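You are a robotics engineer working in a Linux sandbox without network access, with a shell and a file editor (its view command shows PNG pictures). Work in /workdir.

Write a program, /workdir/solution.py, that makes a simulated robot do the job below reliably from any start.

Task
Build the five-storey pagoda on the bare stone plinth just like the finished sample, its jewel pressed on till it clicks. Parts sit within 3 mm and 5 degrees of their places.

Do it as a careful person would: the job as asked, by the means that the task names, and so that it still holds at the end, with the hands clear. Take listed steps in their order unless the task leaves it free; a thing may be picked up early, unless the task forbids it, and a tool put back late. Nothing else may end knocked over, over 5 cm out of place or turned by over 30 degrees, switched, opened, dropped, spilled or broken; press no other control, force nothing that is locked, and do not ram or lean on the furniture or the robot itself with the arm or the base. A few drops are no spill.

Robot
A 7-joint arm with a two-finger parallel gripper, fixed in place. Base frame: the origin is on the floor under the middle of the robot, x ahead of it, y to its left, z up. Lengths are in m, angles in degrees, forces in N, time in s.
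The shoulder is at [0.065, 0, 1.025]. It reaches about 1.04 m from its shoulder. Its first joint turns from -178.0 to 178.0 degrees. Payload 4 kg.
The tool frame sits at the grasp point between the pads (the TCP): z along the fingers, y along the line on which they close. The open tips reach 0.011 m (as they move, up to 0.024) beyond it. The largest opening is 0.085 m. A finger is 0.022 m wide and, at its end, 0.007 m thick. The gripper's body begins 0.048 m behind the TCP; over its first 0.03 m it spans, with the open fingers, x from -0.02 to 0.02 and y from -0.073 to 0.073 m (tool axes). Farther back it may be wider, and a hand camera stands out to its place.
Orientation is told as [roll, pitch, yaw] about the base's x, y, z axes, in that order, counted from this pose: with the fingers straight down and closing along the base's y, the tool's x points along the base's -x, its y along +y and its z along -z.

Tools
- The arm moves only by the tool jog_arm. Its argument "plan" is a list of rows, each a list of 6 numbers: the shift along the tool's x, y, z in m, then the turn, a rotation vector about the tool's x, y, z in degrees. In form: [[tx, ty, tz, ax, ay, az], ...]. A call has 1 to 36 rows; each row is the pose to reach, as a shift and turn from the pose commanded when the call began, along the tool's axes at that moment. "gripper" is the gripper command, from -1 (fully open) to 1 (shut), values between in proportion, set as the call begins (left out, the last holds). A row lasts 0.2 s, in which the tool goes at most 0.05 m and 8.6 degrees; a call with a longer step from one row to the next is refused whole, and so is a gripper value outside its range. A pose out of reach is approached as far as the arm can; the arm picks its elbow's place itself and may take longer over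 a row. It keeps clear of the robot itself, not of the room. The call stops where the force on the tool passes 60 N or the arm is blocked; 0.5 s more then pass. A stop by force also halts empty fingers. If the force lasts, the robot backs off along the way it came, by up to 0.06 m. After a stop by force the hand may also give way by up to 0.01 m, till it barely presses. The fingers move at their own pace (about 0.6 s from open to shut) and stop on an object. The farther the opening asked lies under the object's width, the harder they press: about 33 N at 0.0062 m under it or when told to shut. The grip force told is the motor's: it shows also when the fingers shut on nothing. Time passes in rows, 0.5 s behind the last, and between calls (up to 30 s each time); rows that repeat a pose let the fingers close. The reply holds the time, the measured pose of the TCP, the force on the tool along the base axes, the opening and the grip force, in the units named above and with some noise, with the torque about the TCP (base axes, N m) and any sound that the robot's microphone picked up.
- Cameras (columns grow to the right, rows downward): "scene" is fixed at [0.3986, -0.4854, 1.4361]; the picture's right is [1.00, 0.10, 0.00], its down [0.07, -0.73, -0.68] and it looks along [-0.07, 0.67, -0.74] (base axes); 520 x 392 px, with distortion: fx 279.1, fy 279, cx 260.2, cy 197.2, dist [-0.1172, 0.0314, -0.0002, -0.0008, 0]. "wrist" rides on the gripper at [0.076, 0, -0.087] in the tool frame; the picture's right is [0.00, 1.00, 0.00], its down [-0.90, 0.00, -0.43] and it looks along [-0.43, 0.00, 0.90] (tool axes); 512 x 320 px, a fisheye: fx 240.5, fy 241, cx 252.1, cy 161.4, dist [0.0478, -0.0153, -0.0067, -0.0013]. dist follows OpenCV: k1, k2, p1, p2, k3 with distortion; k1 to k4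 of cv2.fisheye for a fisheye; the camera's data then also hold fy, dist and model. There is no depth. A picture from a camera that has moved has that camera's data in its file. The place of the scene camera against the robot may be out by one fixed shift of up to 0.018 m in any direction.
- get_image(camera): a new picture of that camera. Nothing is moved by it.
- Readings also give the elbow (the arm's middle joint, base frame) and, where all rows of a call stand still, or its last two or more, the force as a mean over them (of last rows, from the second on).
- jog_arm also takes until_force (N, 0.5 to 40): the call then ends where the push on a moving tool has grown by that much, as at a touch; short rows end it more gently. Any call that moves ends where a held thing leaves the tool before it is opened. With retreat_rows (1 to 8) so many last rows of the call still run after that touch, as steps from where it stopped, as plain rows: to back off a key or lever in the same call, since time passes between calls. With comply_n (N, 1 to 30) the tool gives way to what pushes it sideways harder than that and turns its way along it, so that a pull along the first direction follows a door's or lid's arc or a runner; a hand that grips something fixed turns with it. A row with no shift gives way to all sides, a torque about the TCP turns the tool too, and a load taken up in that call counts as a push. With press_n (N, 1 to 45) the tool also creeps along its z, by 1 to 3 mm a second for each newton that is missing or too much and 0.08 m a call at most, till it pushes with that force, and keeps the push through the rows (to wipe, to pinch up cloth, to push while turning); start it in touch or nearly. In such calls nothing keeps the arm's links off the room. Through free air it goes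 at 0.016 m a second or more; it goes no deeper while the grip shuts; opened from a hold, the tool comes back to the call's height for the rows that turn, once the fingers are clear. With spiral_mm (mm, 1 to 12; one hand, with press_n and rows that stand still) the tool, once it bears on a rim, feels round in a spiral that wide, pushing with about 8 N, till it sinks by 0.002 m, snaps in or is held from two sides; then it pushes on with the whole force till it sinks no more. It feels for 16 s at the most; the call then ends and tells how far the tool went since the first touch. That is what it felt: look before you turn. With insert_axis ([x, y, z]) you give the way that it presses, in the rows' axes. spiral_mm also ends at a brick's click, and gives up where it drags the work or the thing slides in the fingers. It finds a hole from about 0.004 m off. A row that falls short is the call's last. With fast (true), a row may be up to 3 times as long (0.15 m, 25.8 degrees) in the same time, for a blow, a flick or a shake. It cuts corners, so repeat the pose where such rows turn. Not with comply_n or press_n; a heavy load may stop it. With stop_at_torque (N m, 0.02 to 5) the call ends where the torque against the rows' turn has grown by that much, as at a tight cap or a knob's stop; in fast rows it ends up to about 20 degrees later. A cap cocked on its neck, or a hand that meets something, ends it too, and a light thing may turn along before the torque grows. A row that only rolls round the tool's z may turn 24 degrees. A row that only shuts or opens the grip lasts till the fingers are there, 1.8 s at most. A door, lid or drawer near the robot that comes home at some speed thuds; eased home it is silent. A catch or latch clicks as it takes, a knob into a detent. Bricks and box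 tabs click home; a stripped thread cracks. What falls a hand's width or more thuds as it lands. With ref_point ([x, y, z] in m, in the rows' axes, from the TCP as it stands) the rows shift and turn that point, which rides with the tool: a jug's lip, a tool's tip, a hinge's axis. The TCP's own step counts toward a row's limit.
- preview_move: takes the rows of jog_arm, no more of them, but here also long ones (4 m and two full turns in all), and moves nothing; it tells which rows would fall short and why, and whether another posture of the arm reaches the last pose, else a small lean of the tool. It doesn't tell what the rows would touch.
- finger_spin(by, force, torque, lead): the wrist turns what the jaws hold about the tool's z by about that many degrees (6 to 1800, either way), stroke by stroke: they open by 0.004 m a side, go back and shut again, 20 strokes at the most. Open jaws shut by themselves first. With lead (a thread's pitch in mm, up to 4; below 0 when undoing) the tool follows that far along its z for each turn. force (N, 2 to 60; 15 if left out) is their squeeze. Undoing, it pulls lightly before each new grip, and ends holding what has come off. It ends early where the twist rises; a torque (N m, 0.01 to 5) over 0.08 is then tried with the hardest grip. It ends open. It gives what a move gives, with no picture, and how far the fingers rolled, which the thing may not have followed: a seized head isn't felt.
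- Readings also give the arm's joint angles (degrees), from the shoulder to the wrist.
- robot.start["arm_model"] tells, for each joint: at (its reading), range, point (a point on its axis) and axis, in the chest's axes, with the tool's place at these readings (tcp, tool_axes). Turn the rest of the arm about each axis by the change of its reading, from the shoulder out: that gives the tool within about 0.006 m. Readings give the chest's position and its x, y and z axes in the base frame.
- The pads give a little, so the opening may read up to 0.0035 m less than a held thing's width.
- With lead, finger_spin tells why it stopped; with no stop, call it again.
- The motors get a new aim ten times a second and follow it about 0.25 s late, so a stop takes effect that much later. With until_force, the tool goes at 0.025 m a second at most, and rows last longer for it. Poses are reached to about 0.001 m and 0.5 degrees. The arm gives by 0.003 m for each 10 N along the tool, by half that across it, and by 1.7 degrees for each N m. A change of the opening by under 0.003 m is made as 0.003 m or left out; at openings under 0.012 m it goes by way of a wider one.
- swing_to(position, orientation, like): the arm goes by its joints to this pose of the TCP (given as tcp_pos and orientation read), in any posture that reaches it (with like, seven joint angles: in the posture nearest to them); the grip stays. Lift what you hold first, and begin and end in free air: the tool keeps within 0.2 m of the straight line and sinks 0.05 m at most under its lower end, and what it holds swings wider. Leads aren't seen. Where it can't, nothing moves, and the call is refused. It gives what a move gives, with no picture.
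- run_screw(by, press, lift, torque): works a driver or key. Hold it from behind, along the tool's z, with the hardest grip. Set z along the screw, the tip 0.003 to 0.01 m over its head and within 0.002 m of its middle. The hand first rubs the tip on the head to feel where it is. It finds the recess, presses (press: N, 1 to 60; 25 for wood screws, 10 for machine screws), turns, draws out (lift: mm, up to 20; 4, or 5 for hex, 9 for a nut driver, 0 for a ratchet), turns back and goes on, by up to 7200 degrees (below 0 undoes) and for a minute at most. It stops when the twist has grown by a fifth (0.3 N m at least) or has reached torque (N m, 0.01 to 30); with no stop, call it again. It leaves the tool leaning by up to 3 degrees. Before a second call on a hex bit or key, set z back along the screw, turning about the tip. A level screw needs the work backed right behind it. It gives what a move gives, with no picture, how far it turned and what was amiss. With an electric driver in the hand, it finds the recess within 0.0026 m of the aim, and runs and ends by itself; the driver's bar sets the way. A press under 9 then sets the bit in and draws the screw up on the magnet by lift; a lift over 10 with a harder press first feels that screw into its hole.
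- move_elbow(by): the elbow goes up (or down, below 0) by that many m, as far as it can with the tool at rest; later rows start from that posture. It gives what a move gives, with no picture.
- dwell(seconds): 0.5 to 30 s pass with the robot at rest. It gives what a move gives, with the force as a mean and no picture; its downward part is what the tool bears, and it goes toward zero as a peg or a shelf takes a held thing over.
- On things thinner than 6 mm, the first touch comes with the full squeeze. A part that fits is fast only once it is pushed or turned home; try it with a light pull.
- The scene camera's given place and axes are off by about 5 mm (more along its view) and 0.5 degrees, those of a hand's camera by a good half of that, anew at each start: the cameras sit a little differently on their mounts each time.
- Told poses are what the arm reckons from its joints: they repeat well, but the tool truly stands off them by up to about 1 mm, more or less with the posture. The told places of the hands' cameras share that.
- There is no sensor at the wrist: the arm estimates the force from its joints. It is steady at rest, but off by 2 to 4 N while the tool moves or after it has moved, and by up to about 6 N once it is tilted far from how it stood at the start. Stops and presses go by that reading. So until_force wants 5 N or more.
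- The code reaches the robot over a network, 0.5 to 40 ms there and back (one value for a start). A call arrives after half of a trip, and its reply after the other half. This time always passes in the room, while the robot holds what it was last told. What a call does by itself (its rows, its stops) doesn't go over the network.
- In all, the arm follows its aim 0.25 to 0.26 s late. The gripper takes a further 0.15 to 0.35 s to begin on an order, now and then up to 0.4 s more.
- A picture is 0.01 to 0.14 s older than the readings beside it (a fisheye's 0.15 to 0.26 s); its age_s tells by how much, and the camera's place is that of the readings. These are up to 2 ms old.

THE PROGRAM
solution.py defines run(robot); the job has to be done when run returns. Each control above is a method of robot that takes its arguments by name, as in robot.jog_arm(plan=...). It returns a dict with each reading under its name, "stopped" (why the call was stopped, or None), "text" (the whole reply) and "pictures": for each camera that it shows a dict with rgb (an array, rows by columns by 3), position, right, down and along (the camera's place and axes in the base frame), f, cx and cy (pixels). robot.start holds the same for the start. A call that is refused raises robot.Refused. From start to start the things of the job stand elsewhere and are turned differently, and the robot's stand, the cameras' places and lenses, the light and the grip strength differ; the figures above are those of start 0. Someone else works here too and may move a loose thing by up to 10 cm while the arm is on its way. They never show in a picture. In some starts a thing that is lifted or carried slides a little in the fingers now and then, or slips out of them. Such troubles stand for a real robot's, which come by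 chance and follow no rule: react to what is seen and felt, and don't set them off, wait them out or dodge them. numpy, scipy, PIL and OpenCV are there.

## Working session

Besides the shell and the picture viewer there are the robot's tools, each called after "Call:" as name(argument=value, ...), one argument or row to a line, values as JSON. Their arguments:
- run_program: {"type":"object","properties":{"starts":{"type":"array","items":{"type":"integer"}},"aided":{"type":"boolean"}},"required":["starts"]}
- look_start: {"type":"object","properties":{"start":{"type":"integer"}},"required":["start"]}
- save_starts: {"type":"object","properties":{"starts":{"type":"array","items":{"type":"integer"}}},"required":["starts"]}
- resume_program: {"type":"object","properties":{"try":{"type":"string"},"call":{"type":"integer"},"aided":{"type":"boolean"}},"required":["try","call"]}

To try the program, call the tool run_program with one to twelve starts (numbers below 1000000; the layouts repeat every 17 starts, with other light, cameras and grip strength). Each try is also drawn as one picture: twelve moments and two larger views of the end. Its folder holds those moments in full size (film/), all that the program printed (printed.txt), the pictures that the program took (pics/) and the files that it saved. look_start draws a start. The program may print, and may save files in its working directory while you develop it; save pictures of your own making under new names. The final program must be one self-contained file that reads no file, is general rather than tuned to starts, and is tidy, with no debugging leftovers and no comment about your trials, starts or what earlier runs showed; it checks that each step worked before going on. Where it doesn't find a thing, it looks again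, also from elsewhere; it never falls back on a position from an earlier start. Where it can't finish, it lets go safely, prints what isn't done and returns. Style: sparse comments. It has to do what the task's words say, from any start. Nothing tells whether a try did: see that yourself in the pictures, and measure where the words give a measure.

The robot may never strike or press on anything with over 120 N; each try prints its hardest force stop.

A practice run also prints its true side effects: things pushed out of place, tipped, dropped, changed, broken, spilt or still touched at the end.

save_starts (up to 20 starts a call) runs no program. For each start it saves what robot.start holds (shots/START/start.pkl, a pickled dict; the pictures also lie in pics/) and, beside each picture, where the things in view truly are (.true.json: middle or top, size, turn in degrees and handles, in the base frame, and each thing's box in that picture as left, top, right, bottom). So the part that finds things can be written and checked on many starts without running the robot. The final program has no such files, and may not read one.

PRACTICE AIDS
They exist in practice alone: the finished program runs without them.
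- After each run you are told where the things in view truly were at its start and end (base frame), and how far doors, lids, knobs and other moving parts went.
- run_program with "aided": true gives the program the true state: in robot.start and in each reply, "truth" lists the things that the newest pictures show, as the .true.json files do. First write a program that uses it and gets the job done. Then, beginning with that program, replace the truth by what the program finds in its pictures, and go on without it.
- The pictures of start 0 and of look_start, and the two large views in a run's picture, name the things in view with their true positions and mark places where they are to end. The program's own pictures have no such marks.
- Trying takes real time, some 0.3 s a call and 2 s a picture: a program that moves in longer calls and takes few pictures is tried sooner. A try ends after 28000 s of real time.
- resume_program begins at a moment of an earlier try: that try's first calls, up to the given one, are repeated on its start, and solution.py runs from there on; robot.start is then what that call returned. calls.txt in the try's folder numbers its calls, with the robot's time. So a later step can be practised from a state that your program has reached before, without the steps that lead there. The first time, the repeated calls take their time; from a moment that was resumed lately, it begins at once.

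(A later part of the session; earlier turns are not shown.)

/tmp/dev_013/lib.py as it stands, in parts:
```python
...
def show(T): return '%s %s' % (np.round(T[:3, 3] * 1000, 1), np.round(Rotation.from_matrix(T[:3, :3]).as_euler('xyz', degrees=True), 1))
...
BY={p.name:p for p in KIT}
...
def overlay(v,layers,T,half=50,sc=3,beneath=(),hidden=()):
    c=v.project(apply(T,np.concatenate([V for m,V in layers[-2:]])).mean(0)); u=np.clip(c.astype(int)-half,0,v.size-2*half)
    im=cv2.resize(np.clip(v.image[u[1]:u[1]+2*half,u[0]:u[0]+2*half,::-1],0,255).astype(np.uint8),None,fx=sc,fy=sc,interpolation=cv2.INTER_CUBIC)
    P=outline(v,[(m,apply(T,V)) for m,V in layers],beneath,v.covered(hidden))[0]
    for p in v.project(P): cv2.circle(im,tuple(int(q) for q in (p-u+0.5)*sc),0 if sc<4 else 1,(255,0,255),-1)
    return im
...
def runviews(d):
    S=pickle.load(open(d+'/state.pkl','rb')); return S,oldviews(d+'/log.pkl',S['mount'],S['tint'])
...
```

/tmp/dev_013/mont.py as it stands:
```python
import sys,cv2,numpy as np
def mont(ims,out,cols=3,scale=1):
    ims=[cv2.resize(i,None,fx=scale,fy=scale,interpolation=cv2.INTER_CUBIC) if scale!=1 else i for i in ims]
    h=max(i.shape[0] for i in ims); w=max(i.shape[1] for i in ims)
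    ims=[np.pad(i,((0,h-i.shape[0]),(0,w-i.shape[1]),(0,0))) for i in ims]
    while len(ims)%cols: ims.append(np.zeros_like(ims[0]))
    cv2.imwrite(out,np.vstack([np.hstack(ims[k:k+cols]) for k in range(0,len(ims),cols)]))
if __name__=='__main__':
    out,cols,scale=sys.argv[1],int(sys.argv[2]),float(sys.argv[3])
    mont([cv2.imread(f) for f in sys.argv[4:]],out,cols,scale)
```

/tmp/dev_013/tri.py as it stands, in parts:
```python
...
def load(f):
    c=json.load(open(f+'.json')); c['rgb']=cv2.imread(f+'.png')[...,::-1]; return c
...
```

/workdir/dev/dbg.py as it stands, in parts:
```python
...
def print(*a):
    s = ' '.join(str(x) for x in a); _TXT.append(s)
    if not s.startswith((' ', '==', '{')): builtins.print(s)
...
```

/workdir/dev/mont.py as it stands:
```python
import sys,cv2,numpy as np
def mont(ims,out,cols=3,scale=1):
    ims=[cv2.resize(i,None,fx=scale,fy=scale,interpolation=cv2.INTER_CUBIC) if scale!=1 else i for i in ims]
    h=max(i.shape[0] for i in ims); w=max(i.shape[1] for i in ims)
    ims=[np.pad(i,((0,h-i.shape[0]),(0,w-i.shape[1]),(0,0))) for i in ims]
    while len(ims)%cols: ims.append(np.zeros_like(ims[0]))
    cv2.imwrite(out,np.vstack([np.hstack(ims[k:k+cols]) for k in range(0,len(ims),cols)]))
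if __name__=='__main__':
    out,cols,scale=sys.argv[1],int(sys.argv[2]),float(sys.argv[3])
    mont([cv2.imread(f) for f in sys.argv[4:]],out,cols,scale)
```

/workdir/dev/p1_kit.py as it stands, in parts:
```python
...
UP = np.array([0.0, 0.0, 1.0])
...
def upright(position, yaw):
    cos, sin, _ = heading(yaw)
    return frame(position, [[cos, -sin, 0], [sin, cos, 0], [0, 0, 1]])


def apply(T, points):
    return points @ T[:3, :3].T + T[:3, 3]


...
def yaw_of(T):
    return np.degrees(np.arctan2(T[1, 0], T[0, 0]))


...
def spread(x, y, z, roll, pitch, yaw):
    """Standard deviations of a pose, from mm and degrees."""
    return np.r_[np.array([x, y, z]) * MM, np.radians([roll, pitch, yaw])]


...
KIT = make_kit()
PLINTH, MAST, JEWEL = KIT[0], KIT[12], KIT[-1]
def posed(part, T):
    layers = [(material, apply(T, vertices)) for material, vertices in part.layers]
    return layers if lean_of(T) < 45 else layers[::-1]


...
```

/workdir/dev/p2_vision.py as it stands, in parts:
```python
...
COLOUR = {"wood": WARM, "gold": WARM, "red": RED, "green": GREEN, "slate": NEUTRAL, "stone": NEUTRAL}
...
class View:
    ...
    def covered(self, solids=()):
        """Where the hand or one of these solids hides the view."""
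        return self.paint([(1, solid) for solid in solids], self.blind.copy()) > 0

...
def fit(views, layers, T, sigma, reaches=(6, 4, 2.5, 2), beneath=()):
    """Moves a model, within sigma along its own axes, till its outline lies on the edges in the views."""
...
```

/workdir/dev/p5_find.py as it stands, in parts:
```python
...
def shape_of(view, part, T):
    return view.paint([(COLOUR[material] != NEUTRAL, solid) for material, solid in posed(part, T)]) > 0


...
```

```bash
cd /workdir && cat dev/dbg.py dev/build.py dev/resume.py dev/lib.py dev/pics.py
```

```text
import pickle, sys, io, builtins
np.set_printoptions(precision=2, suppress=True, linewidth=200)
_TXT = []
def print(*a):
    s = ' '.join(str(x) for x in a); _TXT.append(s)
    if not s.startswith((' ', '==', '{')): builtins.print(s)
def show(T): return '%s %s' % (np.round(T[:3, 3] * 1000, 1), np.round(Rotation.from_matrix(T[:3, :3]).as_euler('xyz', degrees=True), 1))
def report(arm, tag, want=None):
    r = arm.reading
    err = '' if want is None else '%s %s' % ((np.array(r['tcp_pos']) - want[:3, 3]) * 1000, (stance_of(arm.tool) - stance_of(want))[3:])
    extra = {k: v for k, v in r.items() if k not in ('tcp_pos','orientation','contact_force','mean force','opening','gripper_force','stopped','text','t','pictures','truth','wrist_torque','joint angles','elbow','chest position','chest axes') and not k.startswith(('joints allow','stopped'))}
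    print('  ', tag, err, 'F', r['contact_force'], 'open', r['opening'], r['gripper_force'], (r['stopped'] or '')[:45], extra or '')
class Recorder:
    def __init__(s, robot): s.r = robot; s.start = robot.start; s.Refused = robot.Refused; s.last = robot.start; s.log = []; s.n = globals().get('CALL0', 0); s.snaps = {}
    def __getattr__(s, name):
        f = getattr(s.r, name)
        def call(**kw):
            r = f(**kw); s.n += 1
            if name == 'get_image':
                fr = sys._getframe(1); names = []
                while fr is not None and len(names) < 6: names.append(fr.f_code.co_name); fr = fr.f_back
                print('   pic', len(s.log), 'call', s.n)
                s.log.append(('/'.join(names[1:]), {'pictures': {'wrist': r['pictures']['wrist']}, 'truth': r.get('truth'), 'poses': {p.name: T.copy() for p, T in B[0].poses.items()}, 'built': len(B[0].built), 'load': B[0].load and (B[0].load.part.name, B[0].load.hold, B[0].load.sight, B[0].load.quality)}, {k: v for k, v in s.last.items() if k not in ('pictures', 'truth')}))
            elif 'tcp_pos' in r:
                s.last = r
                for l in r['text'].split('\n'):
                    if 'sound' in l or 'heard' in l: print('   SOUND', l)
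            return r
        return call
    def snapshot(s, b):
        g = {k: v for k, v in vars(b.ground).items() if k not in ('cells', 'room')}
        s.snaps[s.n] = pickle.dumps(dict(scene={k: v for k, v in b.scene.items() if k != 'rgb'}, tint=b.tint, mount=b.mount, table=b.table, ground=g, poses={p.name: T for p, T in b.poses.items()}, built=len(b.built), hint=b.hint))
        print('  snap', s.n)
    def save(s, b):
        pickle.dump(s.snaps, open('snaps.pkl', 'wb'))
        pickle.dump(s.log, open('log.pkl', 'wb')); open('trace.txt', 'w').write('\n'.join(_TXT) + '\n')
        pickle.dump(dict(tint=b.tint, mount=b.mount, table=b.table, poses={p.name: T for p, T in b.poses.items()}), open('state.pkl', 'wb'))
B = []
_init = Bench.__init__
def _new(self, robot): _init(self, robot); B.append(self)
Bench.__init__ = _new
import glob,sys,os
H=os.path.dirname(os.path.abspath(__file__))
src=''.join(open(f).read() for f in sorted(glob.glob(H+'/p[0-9]*.py')))
if 'final' in sys.argv: src=''.join(l for l in src.splitlines(True) if '# DBG' not in l)
else: src+='\n\n'+open(H+'/dbg.py').read()
for a in sys.argv[1:]:
    if a.endswith('.py'): src+='\n\n'+open(a).read()
compile(src,'solution','exec'); open(H+'/../solution.py','w').write(src); print(len(src.splitlines()),'lines')
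# usage: python dev/resume.py runs/X call [extra.py]  -> builds solution.py that goes on from that snapshot
import sys,pickle,zlib,base64,subprocess
S=pickle.load(open(sys.argv[1]+'/snaps.pkl','rb')); n=int(sys.argv[2])
open('/tmp/res.py','w').write('''import zlib,base64
CALL0=%d
_S=pickle.loads(zlib.decompress(base64.b64decode(%r)))
_init2=Bench.__init__
def _new2(self,robot):
    robot.start=dict(robot.start,pictures=dict(scene=_S['scene'])); _init2(self,robot)
Bench.__init__=_new2
def _survey(self):
    by={p.name:p for p in KIT}
    self.tint,self.mount,self.table,self.hint=_S['tint'],_S['mount'],_S['table'],_S['hint']
    self.poses={by[k]:T for k,T in _S['poses'].items()}; self.built=KIT[:_S['built']]
    g=self.ground=Ground.__new__(Ground); vars(g).update(_S['ground'])
    marks=np.arange(-g.HALF,g.HALF,g.CELL); g.cells=np.stack(np.meshgrid(marks,marks,[self.table],indexing="ij"),axis=-1)[:,:,0]
    g.mark_tall([(T[:3,3],p.radius) for p,T in self.poses.items()])
Bench.survey=_survey
'''%(n,base64.b64encode(zlib.compress(S[n])).decode()))
subprocess.run(['python','dev/build.py','/tmp/res.py']+sys.argv[3:])
import os,pickle,json,glob,sys,time
H=os.path.dirname(os.path.abspath(__file__))
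for _f in sorted(glob.glob(H+'/p[0-9]*.py')): exec(compile(open(_f).read(),_f,'exec'))
sys.path.insert(0,H)
def show(T): return '%s %s' % (np.round(T[:3, 3] * 1000, 1), np.round(Rotation.from_matrix(T[:3, :3]).as_euler('xyz', degrees=True), 1))
from mont import mont
def truth(s):
    T={}
    for c in('scene','wrist'):
        for t in json.load(open(f'{H}/../shots/{s%17}/pics/000_{c}.true.json'))['things']: T[t['name']]=t
    al={'pagoda plinth':'plinth','square spire foot':'spire foot','spire mast':'mast','spire jewel':'jewel'}
    return {al.get(k,k):v for k,v in T.items()}
BY={p.name:p for p in KIT}
def oldviews(f,mount=np.zeros(6),tint=None):
    L=pickle.load(open(f,'rb'))
    if tint is None: tint=mat_tint([r['pictures']['wrist']['rgb'] for t,r,l in L if t=='over'])
    return [(t,View(r['pictures']['wrist'],tint,mount,hand_solids(tool_frame(l),l['opening']))) for t,r,l in L]
def overlay(v,layers,T,half=50,sc=3,beneath=(),hidden=()):
    c=v.project(apply(T,np.concatenate([V for m,V in layers[-2:]])).mean(0)); u=np.clip(c.astype(int)-half,0,v.size-2*half)
    im=cv2.resize(np.clip(v.image[u[1]:u[1]+2*half,u[0]:u[0]+2*half,::-1],0,255).astype(np.uint8),None,fx=sc,fy=sc,interpolation=cv2.INTER_CUBIC)
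    P=outline(v,[(m,apply(T,V)) for m,V in layers],beneath,v.covered(hidden))[0]
    for p in v.project(P): cv2.circle(im,tuple(int(q) for q in (p-u+0.5)*sc),0 if sc<4 else 1,(255,0,255),-1)
    return im
def logof(s):
    for d in ('007','008','006'):
        f=f'{H}/../runs/{d}_start{s}/log.pkl'
        if os.path.exists(f): return f
np.set_printoptions(precision=2,suppress=True,linewidth=170)
def runviews(d):
    S=pickle.load(open(d+'/state.pkl','rb')); return S,oldviews(d+'/log.pkl',S['mount'],S['tint'])
def bgr(v): return np.clip(v.image[...,::-1],0,255).astype(np.uint8)
import sys; sys.path.insert(0,'dev')
from lib import *
L=pickle.load(open(sys.argv[1]+'/log.pkl','rb'))
idx=[i for a in sys.argv[4:] for i in (range(int(a.split('-')[0]),int(a.split('-')[1])+1) if '-' in a else [int(a)])]
ims=[]
for i in idx:
    if i>=len(L): break
    im=L[i][1]['pictures']['wrist']['rgb'][...,::-1].copy(); cv2.putText(im,str(i),(30,20),0,0.6,(255,0,255),2); ims.append(im)
mont(ims,'/tmp/m.png',int(sys.argv[2]),float(sys.argv[3]))
```

Call:
resume_program(
  try="018_start0",
  call=491,
)

```text
start 0: the program ran to its end; ended at 951 s after 84 calls; force stops 1, the hardest at 60 N; side effects: none; picture: runs/019_start0/film.png
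truly, at the start (base frame, m): pagoda plinth middle [0.459, 0.412, 0.746], turned -58.0 degrees; largest storey middle [0.474, 0.602, 0.749], turned -63.0 degrees; largest roof middle [0.371, 0.534, 0.744], turned -44.0 degrees; large storey middle [0.594, 0.181, 0.745], turned 46.0 degrees; large roof middle [0.573, 0.311, 0.744], turned -30.0 degrees; medium storey middle [0.834, 0.079, 0.745], turned 104.0 degrees; medium roof middle [0.153, 0.74, 0.744], turned -70.0 degrees; small storey middle [0.264, 0.457, 0.745], turned 116.0 degrees; small roof middle [0.281, 0.649, 0.744], turned -176.0 degrees; smallest storey middle [0.229, 0.57, 0.745], turned -155.0 degrees; smallest roof middle [0.739, 0.192, 0.744], turned -87.0 degrees; square spire foot middle [0.795, 0.017, 0.741], turned 135.0 degrees; spire mast middle [0.696, 0.033, 0.766], turned 162.0 degrees; lotus collar middle [0.635, 0.077, 0.735], turned 115.0 degrees; nine-ring sleeve middle [0.379, 0.325, 0.742], turned -24.0 degrees; flame ornament middle [0.314, 0.398, 0.738], turned 43.0 degrees
truly, at the end (base frame, m): pagoda plinth middle [0.458, 0.412, 0.746], turned -57.0 degrees; largest storey middle [0.458, 0.412, 0.769], turned -57.0 degrees; largest roof middle [0.459, 0.413, 0.796], turned -57.0 degrees; large storey middle [0.458, 0.413, 0.814], turned 33.0 degrees; large roof middle [0.458, 0.413, 0.837], turned -58.0 degrees; medium storey middle [0.458, 0.413, 0.855], turned 122.0 degrees; medium roof middle [0.458, 0.413, 0.878], turned -148.0 degrees; small storey middle [0.457, 0.414, 0.895], turned 122.0 degrees; small roof middle [0.457, 0.414, 0.919], turned 122.0 degrees; smallest storey middle [0.457, 0.414, 0.936], turned 122.0 degrees; smallest roof middle [0.457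, 0.414, 0.96], turned -58.0 degrees; square spire foot middle [0.457, 0.415, 0.974], turned 122.0 degrees; spire mast middle [0.457, 0.415, 1.014], turned -156.0 degrees; lotus collar middle [0.457, 0.415, 0.996], turned 69.0 degrees; nine-ring sleeve middle [0.457, 0.416, 1.014], turned 30.0 degrees; flame ornament middle [0.457, 0.416, 1.034], turned 31.0 degrees
```

```bash
cd /workdir && cat runs/019_start0/trace.txt | cut -c1-260; cat runs/019_start0/printed.txt
```

```text
    jewel [341.1 441.6 728.6] [0. 0. 0.]
    plinth [458.4 412.4 728.8] [ 0.   0.  32.5]
    flame ornament [313.2 398.2 728.6] [-0.   0.  43.2]
    largest storey [457.9 412.2 748. ] [ 0.   0.  32.8]
    largest roof [457.8 412.5 781.1] [-0.   0.  32.4]
    large storey [458.3 413.2 797.7] [-0.  -0.  33.1]
    large roof [458.1 413.4 821.9] [-0.  0. 33.]
    medium storey [457.8 414.  838.7] [ 0.  -0.  33.1]
    medium roof [456.7 413.1 862.6] [  0.   -0.  -57.6]
    small storey [456.4 413.7 879.3] [ 0.  0. 32.]
    small roof [456.3 412.9 903.6] [  0.    0.  -57.3]
    smallest storey [456.2 413.6 920.6] [  0.    0.  -57.2]
    smallest roof [456.3 413.4 944.4] [ 0. -0. 32.]
    spire foot [456.3 412.7 960.7] [ 0.   0.  31.9]
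    mast [455.3 413.  976.3] [ 0.3  0.7 47.8]
    nine-ring sleeve [373.5 321.2 728.6] [-0.  0. -0.]
    lotus collar [456.7 413.1 990.3] [ -0.   -0.  -72.2]
  snap 491
== nine-ring sleeve 775.6
  plan [  0.92   0.   345.    47.52   0.04]
   go [  0.37   0.32   0.83   0.     0.   -15.  ] 3 [38.5, 35.0, -10.5, 102.6, 8.9, 43.5, -68.3] 
   pic 0 call 493
  fit [373.3 320.8 728.6] [ 0.  0. -0.] 0.67 0.85 58
   go [  0.37   0.32   0.82   0.    -0.   -15.  ] 1 [38.5, 36.0, -10.2, 103.8, 8.8, 41.0, -68.7] 
   down [-0.32  0.36 -0.91] [0.3 0.  0.3] F [-1.3, 0.0, -0.3] open 0.0393 0.0  
   pic 1 call 498
  fit [373.7 320.8 728.6] [ 0.  0. -0.] 0.66 0.94 102
   shut  F [-0.3, 0.3, 0.2] open 0.0189 32.7  
   pic 2 call 500
  sight [-1.   0.4 -0.4] [0.1 0.5 0. ] 0.88 48
   go [  0.37   0.32   0.78   0.2    0.   -14.7 ] 1 [38.9, 40.1, -10.1, 104.8, 11.2, 36.3, -70.4] 
  station (250, np.float64(0.11), 0) 2.4
   carry 4 z 0.150 clutter 8.9/19
   go [ 0.51  0.31  1.09 -0.    0.   47.52] 3 [22.9, 35.5, -25.5, 51.1, 14.5, 95.9, 4.9] 
   pic 3 call 503
  hold slide 1.0 lean 0.4 0.90/0.88 1 0.0189
  top [455.3 412.5 976.3] [ 0.3  0.8 47.8] 0.81 63 was [455.3 413.  976.3] [ 0.3  0.7 47.8]
  top [455.1 412.4 976.2] [ 0.4  1.  47.8] 0.82 63 was [455.3 412.5 976.3] [ 0.3  0.8 47.8]
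   go [ 0.46  0.41  1.09 -0.    0.   47.52] 1 [37.4, 40.2, -24.3, 42.5, 15.6, 99.5, -6.3] 
   go [ 0.46  0.41  1.08 -0.    0.   47.52] 1 [36.9, 40.0, -24.4, 45.1, 15.5, 97.2, -6.6] 
   entry [0.14 0.21 0.07] [ 0.    0.1  -0.12] F [-0.4, 0.8, 0.3] open 0.0189 32.6  
   in [ 0.24  0.01 -0.4 ] [0.   0.2  0.38] F [-0.6, 0.8, 4.9] open 0.0189 32.6  
   go [ 0.5   0.37  1.09 -0.1   0.   47.9 ] 1 [31.5, 41.4, -25.2, 40.0, 16.6, 101.0, 0.1] 
   pic 4 call 511
   go [ 0.41  0.45  1.1  -0.1   0.   47.9 ] 1 [43.5, 40.6, -24.9, 41.2, 16.1, 100.5, -12.0] 
   pic 5 call 513
  top [455.1 412.7 976.1] [ 0.5  1.2 47.8] 0.77 90 was [455.1 412.4 976.2] [ 0.4  1.  47.8]
  snap 513
== flame ornament 816.9
  plan [ 0.92  0.   88.21 77.52  0.04]
   go [ 0.31  0.4   0.83  0.    0.   88.21] 3 [37.7, 40.7, -31.1, 97.8, 26.5, 49.1, 7.7] 
   pic 6 call 515
  fit [313.6 397.7 728.6] [ 0.   0.  42.6] 0.89 0.92 34
   go [ 0.31  0.4   0.82  0.    0.   87.57] 1 [38.2, 41.9, -30.3, 98.4, 27.3, 47.4, 7.0] 
   down [ 0.19  0.75 -0.54] [-0.1   0.3  -0.17] F [-1.0, 0.4, -0.7] open 0.0411 0.1  
   pic 7 call 520
  fit [313.3 397.7 728.6] [ 0.   0.  43.5] 0.72 0.97 55
   shut  F [0.1, 1.1, 1.0] open 0.0207 33.3  
   pic 8 call 522
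  sight [-0.  -0.1 -0.2] [-0.1  0.   0.1] 0.65 59
   go [ 0.31  0.4   0.78 -0.1   0.4  87.4 ] 1 [39.5, 45.0, -27.8, 100.1, 29.2, 41.9, 5.0] 
  station (70, np.float64(0.095), 0) 2.8
   carry 4 z 0.110 clutter 7.2/18
   go [ 0.37  0.47  1.09  0.    0.   77.52] 3 [45.1, 39.7, -31.5, 44.9, 19.8, 99.3, 10.6] 
   pic 9 call 525
  hold slide 0.0 lean 0.0 0.61/0.65 1 0.0207
  top [454.6 413.  976.1] [ 0.5  1.3 47.8] 0.68 48 was [455.1 412.7 976.1] [ 0.5  1.2 47.8]
  top [454.8 412.5 975.9] [ 0.6  1.4 47.8] 0.74 133 was [454.6 413.  976.1] [ 0.5  1.3 47.8]
   go [ 0.46  0.41  1.09  0.    0.   77.52] 1 [35.7, 41.6, -30.5, 41.6, 20.1, 100.5, 21.8] 
   go [ 0.46  0.41  1.08  0.    0.   77.52] 1 [35.2, 41.4, -30.6, 43.9, 19.9, 98.6, 21.5] 
   entry [-0.09  0.29  1.02] [-0.   -0.1   0.08] F [-2.2, 0.7, 0.8] open 0.0207 32.9  
   in [-0.39  0.39 -0.53] [ 0.2   0.2  -0.02] F [-0.2, -0.1, 7.1] open 0.0207 32.8  
   go [ 0.51  0.4   1.09  0.1   0.   77.6 ] 1 [35.3, 48.4, -27.9, 26.1, 21.6, 107.7, 29.8] 
   pic 10 call 534
   go [ 0.4   0.43  1.09  0.1   0.   77.6 ] 1 [38.9, 36.2, -30.1, 50.8, 17.4, 96.5, 15.7] 
   pic 11 call 536
  top [454.8 413.  976. ] [ 0.6  1.4 47.8] 0.72 77 was [454.8 412.5 975.9] [ 0.6  1.4 47.8]
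  snap 536
== jewel 854.9
  plan [  1.32   0.   120.    47.52   0.04]
   go [  0.34   0.44   0.83   0.     0.   120.  ] 3 [37.4, 47.2, -35.1, 86.3, 30.0, 56.2, 39.0] 
   pic 12 call 538
  fit [341.2 441.7 728.6] [0. 0. 0.] 0.91 0.93 41
   go [  0.34   0.44   0.82  -0.    -0.   120.  ] 1 [37.8, 47.8, -34.3, 87.5, 31.0, 54.2, 38.1] 
   down [0.53 0.31 0.51] [ 0.  -0.4  0.2] F [0.0, 0.4, -0.5] open 0.036 0.0  
   pic 13 call 543
  fit [341.3 442.3 728.6] [0. 0. 0.] 0.85 0.96 66
   shut  F [0.0, 0.5, -0.5] open 0.016 32.2  
   pic 14 call 545
  sight [-0.1  0.   0.2] [ 0.1 -0.  -0. ] 0.76 40
   go [  0.34   0.44   0.78   0.    -0.4  120.2 ] 1 [39.1, 51.0, -32.2, 88.2, 32.8, 50.7, 37.2] 
  station (90, np.float64(0.11), 0) 1.9
   carry 2 z 0.366 clutter 0.0/16
   go [ 0.37  0.49  1.09  0.   -0.   47.52] 1 [51.1, 41.9, -20.1, 38.2, 13.3, 101.4, -16.3] 
   pic 15 call 548
  hold slide -1.4 lean 0.1 0.78/0.76 1 0.016
  top [454.9 412.8 976.1] [ 0.7  1.3 47.8] 0.74 47 was [454.8 413.  976. ] [ 0.6  1.4 47.8]
  top [454.9 413.1 976.1] [ 0.6  1.3 47.8] 0.73 122 was [454.9 412.8 976.1] [ 0.7  1.3 47.8]
   go [ 0.46  0.41  1.09  0.   -0.   47.52] 1 [39.2, 40.0, -19.8, 41.9, 13.0, 99.7, -4.9] 
   go [ 0.46  0.41  1.08  0.   -0.   47.52] 1 [38.5, 39.4, -20.0, 45.0, 12.6, 96.8, -5.1] 
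   entry [0.47 0.33 0.57] [-0.1   0.3  -0.02] F [-0.7, 0.5, -1.0] open 0.016 32.9  
   SOUND heard: snap
   in [-0.23  0.13  1.12] [-0.   -0.2  -0.02] F [-0.2, 0.4, -1.3] open 0.016 32.2 stopped in row 3: the force on the tool chang 
   press 10 [-0.63  0.03  1.12] [-0.    0.1  -0.02] F [-1.0, 0.5, -0.3] open 0.016 32.4 stopped in row 9: the force on the tool chang 
   press 15 [-0.63  1.13 -4.48] [ 0.1   0.3  -0.02] F [-1.2, -0.2, -0.5] open 0.0151 33.0 stopped in row 12: the force on the tool chan 
   press 20 [-1.33  2.83 -4.28] [0.2  0.4  0.38] F [-0.4, -0.8, 1.8] open 0.0151 32.6 stopped in row 18: the force on the tool chan 
   press 25 [-0.83  3.83 -4.58] [0.3  0.5  0.28] F [-0.9, -0.9, 2.0] open 0.0151 32.9 stopped in row 20: the force on the tool chan 
   press 30 [-0.23  3.93 -5.18] [0.2  1.   0.18] F [-0.1, -1.5, 27.5] open 0.0151 33.3  
   press 35 [-0.43  4.73 -5.88] [0.3  2.4  0.08] F [-1.1, -1.4, 52.3] open 0.0151 33.1  
   press 40 [-0.03  5.23 -5.78] [ 0.4   3.6  -0.02] F [-0.6, -3.2, 29.1] open 0.0151 33.0  {'stops so far': '1, the hardest at 60 N'}
   go [ 0.5   0.38  1.08  0.2   2.5  47.4 ] 1 [33.3, 38.6, -18.0, 46.0, 11.4, 94.2, 1.1] 
   pic 16 call 573
   go [ 0.41  0.46  1.08  0.2   2.5  47.4 ] 3 [45.6, 38.0, -17.8, 47.2, 11.6, 93.6, -11.1] 
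   pic 17 call 575
  top [455.  415.3 976.1] [ 0.7  1.2 47.8] 0.42 92 was [454.9 413.1 976.1] [ 0.6  1.3 47.8]
```

View /workdir/runs/019_start0/film.png

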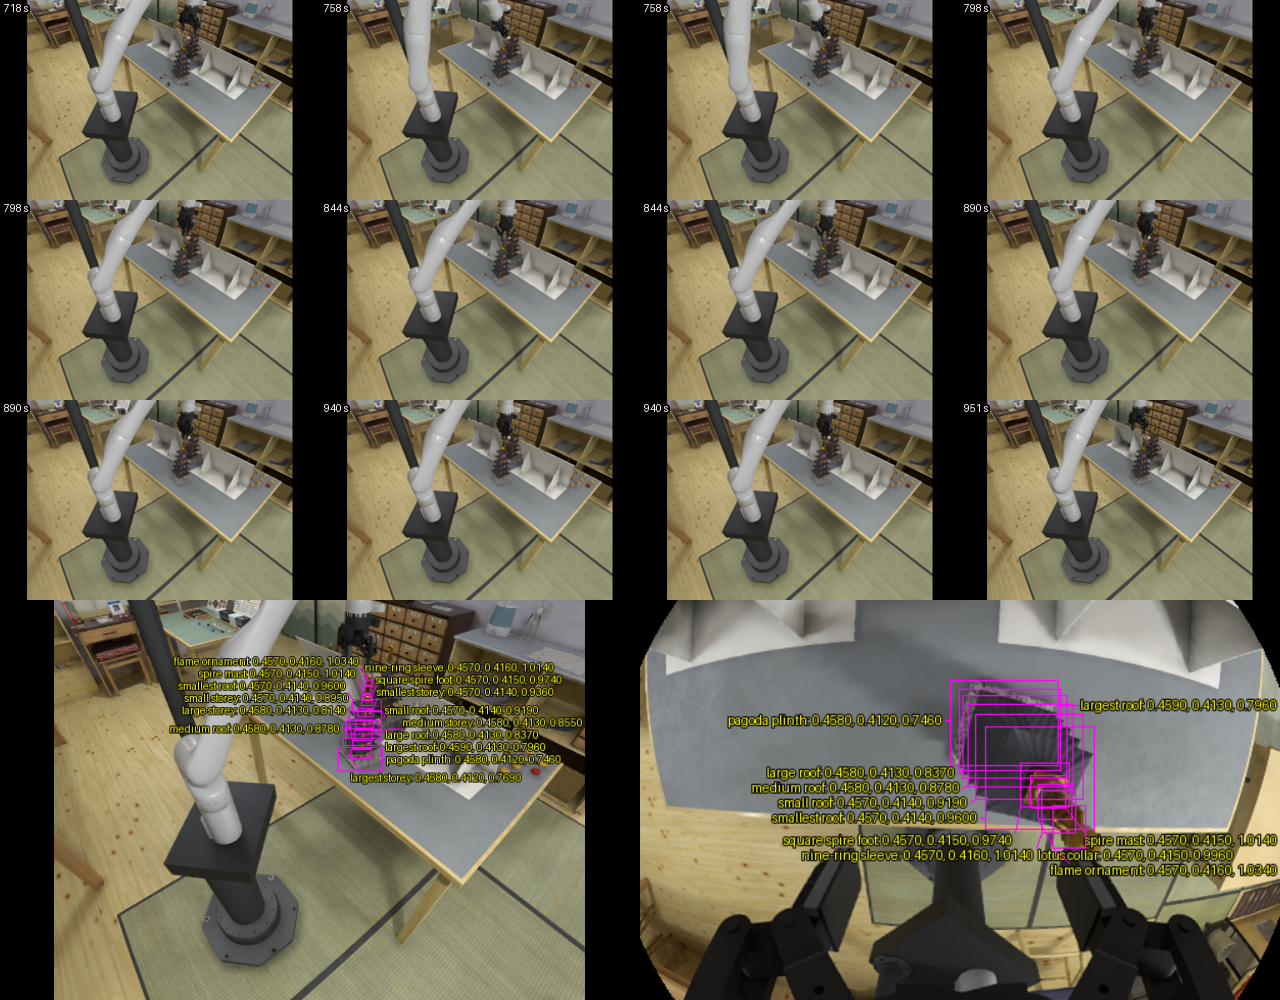

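```bash
cd /workdir && python dev/pics.py runs/019_start0 2 1.3 10 15 16 17; grep -n "snap\|heard" -r runs/019_start0/calls.txt | head; tail -30 runs/019_start0/calls.txt | cut -c1-200
```

```text
546 870.6 s jog_arm
547 874.1 s jog_arm
548 874.1 s get_image
549 876.2 s jog_arm
550 877.9 s jog_arm
551 880.5 s jog_arm
552 882.0 s jog_arm
553 884.3 s jog_arm
554 886.6 s jog_arm
555 889.6 s jog_arm
556 892.8 s jog_arm
557 896.3 s jog_arm
558 900.1 s jog_arm
559 903.2 s jog_arm
560 906.2 s jog_arm
561 909.9 s jog_arm
562 914.0 s jog_arm
563 918.9 s jog_arm
564 923.7 s jog_arm
565 928.5 s jog_arm
566 933.2 s jog_arm
567 934.9 s jog_arm
568 939.8 s jog_arm
569 942.4 s jog_arm
570 944.3 s jog_arm
571 946.4 s jog_arm
572 948.2 s jog_arm
573 948.2 s get_image
574 950.7 s jog_arm
575 950.8 s get_image
```

View /tmp/m.png

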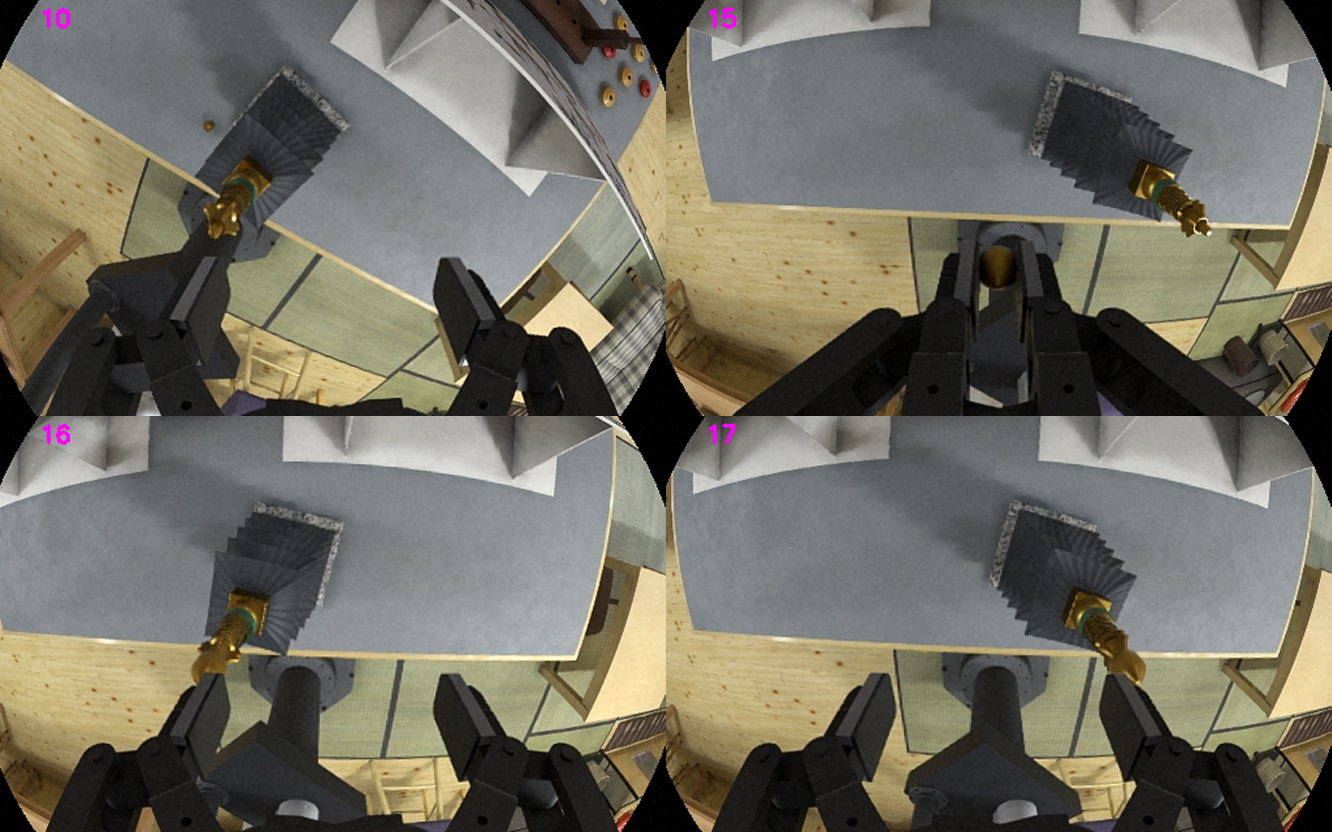

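```bash
cd /workdir && cat > solution.py <<'EOF'
def run(robot):
    z0 = robot.start["tcp_pos"][2]
    print(robot.start["tcp_pos"], robot.start["contact_force"])
    r = robot.jog_arm(plan=[[0,0,0.002,0,0,0],[0,0,0.004,0,0,0],[0,0,0.005,0,0,0],[0,0,0.005,0,0,0]])
    for i in range(26):
        r = robot.jog_arm(plan=[[0,0,0.0005,0,0,0]]*4)
        print(i, r["tcp_pos"], r["orientation"], r["contact_force"], r.get("mean force"), r["opening"], r["stopped"], [l for l in r["text"].split("\n") if "heard" in l], r.get("heard"))
        if r["contact_force"][2] > 25: break
    print({k: v for k, v in r.items() if k != "pictures"})
EOF
```

```text
(no output)
```

Call:
resume_program(
  try="019_start0",
  call=550,
)

```text
start 0: the program ran to its end; ended at 914 s after 27 calls; force stops 0; side effects: pagoda jewel is still touched; picture: runs/020_start0/film.png
truly, at the start (base frame, m): pagoda plinth middle [0.459, 0.412, 0.746], turned -58.0 degrees; largest storey middle [0.474, 0.602, 0.749], turned -63.0 degrees; largest roof middle [0.371, 0.534, 0.744], turned -44.0 degrees; large storey middle [0.594, 0.181, 0.745], turned 46.0 degrees; large roof middle [0.573, 0.311, 0.744], turned -30.0 degrees; medium storey middle [0.834, 0.079, 0.745], turned 104.0 degrees; medium roof middle [0.153, 0.74, 0.744], turned -70.0 degrees; small storey middle [0.264, 0.457, 0.745], turned 116.0 degrees; small roof middle [0.281, 0.649, 0.744], turned -176.0 degrees; smallest storey middle [0.229, 0.57, 0.745], turned -155.0 degrees; smallest roof middle [0.739, 0.192, 0.744], turned -87.0 degrees; square spire foot middle [0.795, 0.017, 0.741], turned 135.0 degrees; spire mast middle [0.696, 0.033, 0.766], turned 162.0 degrees; lotus collar middle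 [0.635, 0.077, 0.735], turned 115.0 degrees; nine-ring sleeve middle [0.379, 0.325, 0.742], turned -24.0 degrees; flame ornament middle [0.314, 0.398, 0.738], turned 43.0 degrees
truly, at the end (base frame, m): pagoda plinth middle [0.458, 0.412, 0.746], turned -57.0 degrees; largest storey middle [0.458, 0.412, 0.769], turned -57.0 degrees; largest roof middle [0.459, 0.413, 0.796], turned -57.0 degrees; large storey middle [0.458, 0.413, 0.814], turned 33.0 degrees; large roof middle [0.458, 0.413, 0.837], turned -58.0 degrees; medium storey middle [0.458, 0.413, 0.855], turned 122.0 degrees; medium roof middle [0.457, 0.413, 0.878], turned -148.0 degrees; small storey middle [0.457, 0.413, 0.895], turned 122.0 degrees; small roof middle [0.457, 0.413, 0.919], turned 122.0 degrees; smallest storey middle [0.457, 0.413, 0.936], turned 123.0 degrees; smallest roof middle [0.456, 0.413, 0.96], turned -57.0 degrees; square spire foot middle [0.457, 0.414, 0.974], turned 123.0 degrees; spire mast middle [0.456, 0.414, 1.014], turned -153.0 degrees; lotus collar middle [0.457, 0.413, 0.996], turned 72.0 degrees; nine-ring sleeve middle [0.456, 0.414, 1.013], turned 33.0 degrees; flame ornament middle [0.456, 0.414, 1.034], turned 40.0 degrees
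[0.4563, 0.4138, 1.0696] [-0.1, 0.3, -132.5] [-0.1, 0.3, 0.4] [-0.06, 0.26, 0.44] 0.016 None [] None
13 [0.4563, 0.4138, 1.0691] [-0.1, 0.3, -132.5] [-0.3, 0.9, 1.3] [-0.29, 0.82, 1.17] 0.016 None [] None
14 [0.4563, 0.4138, 1.069] [-0.1, 0.3, -132.5] [-0.4, 0.8, 1.5] [-0.33, 0.87, 1.51] 0.016 None [] None
15 [0.4562, 0.4137, 1.069] [-0.1, 0.3, -132.5] [-0.4, 0.9, 3.0] [-0.35, 0.88, 2.79] 0.016 None [] None
16 [0.4562, 0.4137, 1.069] [-0.1, 0.3, -132.5] [-0.2, 0.8, 3.1] [-0.3, 0.88, 3.11] 0.016 None [] None
17 [0.4562, 0.4137, 1.0689] [-0.1, 0.4, -132.5] [0.0, 1.1, 4.6] [-0.06, 1.06, 4.59] 0.016 None [] None
18 [0.4562, 0.4137, 1.0689] [-0.1, 0.4, -132.5] [-0.1, 1.1, 4.5] [-0.09, 1.07, 4.49] 0.016 None [] None
19 [0.4562, 0.4138, 1.0688] [-0.1, 0.5, -132.5] [0.3, 1.6, 5.5] [0.33, 1.59, 5.59] 0.016 None [] None
20 [0.4562, 0.4138, 1.0688] [-0.1, 0.5, -132.5] [0.4, 1.6, 5.5] [0.38, 1.59, 5.5] 0.016 None [] None
21 [0.4563, 0.414, 1.0687] [-0.1, 0.5, -132.5] [-0.3, 1.3, 6.8] [-0.29, 1.3, 6.94] 0.016 None [] None
22 [0.4563, 0.414, 1.0687] [-0.1, 0.6, -132.5] [-0.3, 1.3, 6.9] [-0.24, 1.32, 6.81] 0.016 None [] None
23 [0.4562, 0.4138, 1.0679] [-0.1, 0.5, -132.5] [-1.0, -0.6, 7.0] [-0.93, -0.47, 6.97] 0.016 None ['heard: snap'] snap
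24 [0.4562, 0.4139, 1.0679] [-0.1, 0.5, -132.5] [-1.0, -0.5, 7.0] [-1.01, -0.56, 6.99] 0.016 None [] None
25 [0.4563, 0.4139, 1.0679] [-0.1, 0.6, -132.5] [-1.1, -0.6, 8.3] [-1.13, -0.58, 8.3] 0.016 None [] None
{'stopped': None, 'text': "t: 914.0\ntcp_pos: [0.4563, 0.4139, 1.0679]\norientation: [-0.1, 0.6, -132.5]\ncontact_force: [-1.1, -0.6, 8.3]\nmean force: [-1.13, -0.58, 8.3]\nwrist_torque: [-0.07, -0.23, 0.03]\nopening: 0.016\ngripper_force: 32.2\njoint angles: [38.0, 39.1, -20.1, 48.4, 12.5, 93.6, -5.4]\nelbow: [0.2708, 0.1581, 1.3528]\njoints allow a turn about the tool's z of: [180.0, -200.0]\nchest position: [-0.0002, -0.0002, 1.0248]\nchest axes: [[1.0, 0.0, 0.0001], [0.0, 1.0, 0.0001], [-0.0001, -0.0001, 1.0]]", 't': 914.0, 'tcp_pos': [0.4563, 0.4139, 1.0679], 'orientation': [-0.1, 0.6, -132.5], 'contact_force': [-1.1, -0.6, 8.3], 'mean force': [-1.13, -0.58, 8.3], 'wrist_torque': [-0.07, -0.23, 0.03], 'opening': 0.016, 'gripper_force': 32.2, 'joint angles': [38.0, 39.1, -20.1, 48.4, 12.5, 93.6, -5.4], 'elbow': [0.2708, 0.1581, 1.3528], "joints allow a turn about the tool's z of": [180.0, -200.0], 'chest position': [-0.0002, -0.0002, 1.0248], 'chest axes': [[1.0, 0.0, 0.0001], [0.0, 1.0, 0.0001], [-0.0001, -0.0001, 1.0]]}
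```

```bash
cd /workdir && cat > /tmp/t.py <<'EOF'
import sys; sys.path.insert(0,'dev')
from lib import *
S,V=runviews('runs/019_start0')
L=pickle.load(open('runs/019_start0/log.pkl','rb'))
F=BY['flame ornament']
ims=[]
for i in (10,11,15,16,17):
    v=V[i][1]; P=L[i][1]['poses']
    T=P['flame ornament']; print(i,show(T))
    best=[]
    for yaw in range(0,90,5):
        f=fit([v],F.layers,upright(T[:3,3],yaw),spread(2,2,1,0.01,0.01,0.01),(4,2.5,2))
        best.append((round(f.quality,2),yaw,f))
    print([(y,q) for q,y,f in best])
    q,y,f=max(best,key=lambda b:b[0])
    ims.append(overlay(v,F.layers,f.pose,40,5))
mont(ims,'/tmp/m.png',3,1)
EOF
python /tmp/t.py
```

```text
10 [ 456.3  413.8 1024.9] [ 0.   0.  32.5]
[(0, np.float64(0.28)), (5, np.float64(0.46)), (10, np.float64(0.45)), (15, np.float64(0.36)), (20, np.float64(0.48)), (25, np.float64(0.51)), (30, np.float64(0.51)), (35, np.float64(0.56)), (40, np.float64(0.48)), (45, np.float64(0.5)), (50, np.float64(0.48)), (55, np.float64(0.45)), (60, np.float64(0.41)), (65, np.float64(0.39)), (70, np.float64(0.44)), (75, np.float64(0.35)), (80, np.float64(0.39)), (85, np.float64(0.25))]
11 [ 456.3  413.8 1024.9] [ 0.   0.  32.5]
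[(0, np.float64(0.31)), (5, np.float64(0.34)), (10, np.float64(0.23)), (15, np.float64(0.33)), (20, np.float64(0.37)), (25, np.float64(0.48)), (30, np.float64(0.59)), (35, np.float64(0.55)), (40, np.float64(0.4)), (45, np.float64(0.35)), (50, np.float64(0.3)), (55, np.float64(0.24)), (60, np.float64(0.34)), (65, np.float64(0.33)), (70, np.float64(0.36)), (75, np.float64(0.3)), (80, np.float64(0.3)), (85, np.float64(0.25))]
15 [ 456.3  414.3 1025. ] [-0.  -0.  32.5]
[(0, np.float64(0.28)), (5, np.float64(0.42)), (10, np.float64(0.44)), (15, np.float64(0.43)), (20, np.float64(0.43)), (25, np.float64(0.46)), (30, np.float64(0.62)), (35, np.float64(0.66)), (40, np.float64(0.5)), (45, np.float64(0.48)), (50, np.float64(0.56)), (55, np.float64(0.47)), (60, np.float64(0.35)), (65, np.float64(0.37)), (70, np.float64(0.38)), (75, np.float64(0.23)), (80, np.float64(0.29)), (85, np.float64(0.22))]
16 [ 456.3  414.3 1025.1] [ 0.1 -0.2 32.5]
[(0, np.float64(0.34)), (5, np.float64(0.2)), (10, np.float64(0.32)), (15, np.float64(0.38)), (20, np.float64(0.4)), (25, np.float64(0.41)), (30, np.float64(0.5)), (35, np.float64(0.48)), (40, np.float64(0.37)), (45, np.float64(0.37)), (50, np.float64(0.47)), (55, np.float64(0.39)), (60, np.float64(0.28)), (65, np.float64(0.28)), (70, np.float64(0.32)), (75, np.float64(0.3)), (80, np.float64(0.35)), (85, np.float64(0.28))]
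17 [ 456.3  414.3 1025.1] [ 0.1 -0.2 32.5]
[(0, np.float64(0.26)), (5, np.float64(0.24)), (10, np.float64(0.23)), (15, np.float64(0.24)), (20, np.float64(0.32)), (25, np.float64(0.44)), (30, np.float64(0.37)), (35, np.float64(0.45)), (40, np.float64(0.56)), (45, np.float64(0.44)), (50, np.float64(0.32)), (55, np.float64(0.25)), (60, np.float64(0.3)), (65, np.float64(0.28)), (70, np.float64(0.29)), (75, np.float64(0.3)), (80, np.float64(0.21)), (85, np.float64(0.23))]
```

View /tmp/m.png

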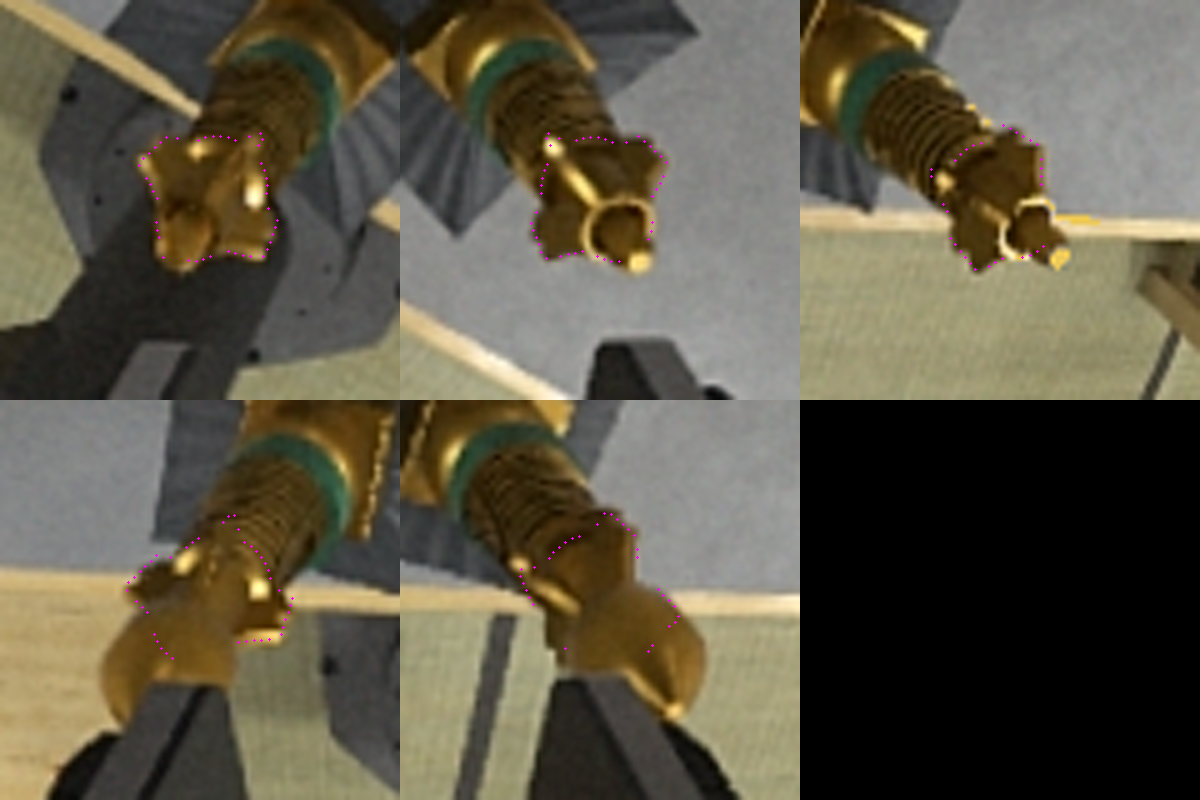

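```bash
cd /workdir && cat > /tmp/t.py <<'EOF'
import sys; sys.path.insert(0,'dev')
from lib import *
# presence of the last spire part: own outline quality, present vs absent
for d in ('runs/015_start0','runs/017_start0','runs/018_start0','runs/019_start0'):
    S,V=runviews(d); L=pickle.load(open(d+'/log.pkl','rb'))
    for i,(t,v) in enumerate(V):
        if 'check_tower' not in t: continue
        P=L[i][1]['poses']; n=L[i][1]['built']
        if n<=13: continue
        poses={p:P[p.name] for p in KIT[:n]}
        out=[]
        for m in (n,n+1):
            if m>len(KIT): continue
            if m>n: poses[KIT[n]]=upright(apply(poses[KIT[n-1]],UP*KIT[n-1].rise),yaw_of(poses[PLINTH]))
            top=KIT[m-1]
            beneath=[l for p in KIT[8:m-1] for l in posed(p,poses[p])]
            f=fit([v],top.layers,poses[top],spread(1,1,1,.01,.01,.01),(3,2),beneath)
            sh=shape_of(v,top,f.pose)&~v.covered([s for p in KIT[11:m-1] for _,s in posed(p,poses[p])])
            out.append('%s q %.2f n %d fill %.2f/%d'%(top.name,f.quality,f.sought,(v.colour[sh]==COLOUR[top.layers[0][0]]).mean() if sh.any() else -1,sh.sum()))
        print(d,i,out)
EOF
python /tmp/t.py
```

```text
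runs/017_start0 13 ['lotus collar q 0.55 n 19 fill 0.60/42', 'nine-ring sleeve q 0.00 n 6 fill 0.00/37']
runs/017_start0 14 ['lotus collar q 0.79 n 19 fill 0.44/50', 'nine-ring sleeve q 0.00 n 6 fill 0.00/52']
runs/018_start0 8 ['lotus collar q 0.85 n 17 fill 0.62/39', 'nine-ring sleeve q 0.00 n 3 fill 0.00/20']
runs/018_start0 9 ['lotus collar q 0.82 n 19 fill 0.43/54', 'nine-ring sleeve q 0.00 n 9 fill 0.00/58']
runs/019_start0 4 ['nine-ring sleeve q 0.72 n 28 fill 0.94/170', 'flame ornament q 0.14 n 19 fill 0.62/157']
runs/019_start0 5 ['nine-ring sleeve q 0.84 n 24 fill 0.95/165', 'flame ornament q 0.11 n 17 fill 0.32/140']
runs/019_start0 10 ['flame ornament q 0.73 n 23 fill 0.99/187', 'jewel q 0.02 n 31 fill 0.17/323']
runs/019_start0 11 ['flame ornament q 0.90 n 21 fill 0.88/167', 'jewel q 0.00 n 28 fill 0.02/305']
runs/019_start0 16 ['jewel q 0.24 n 23 fill 1.00/240']
runs/019_start0 17 ['jewel q 0.12 n 18 fill 0.80/128']
```

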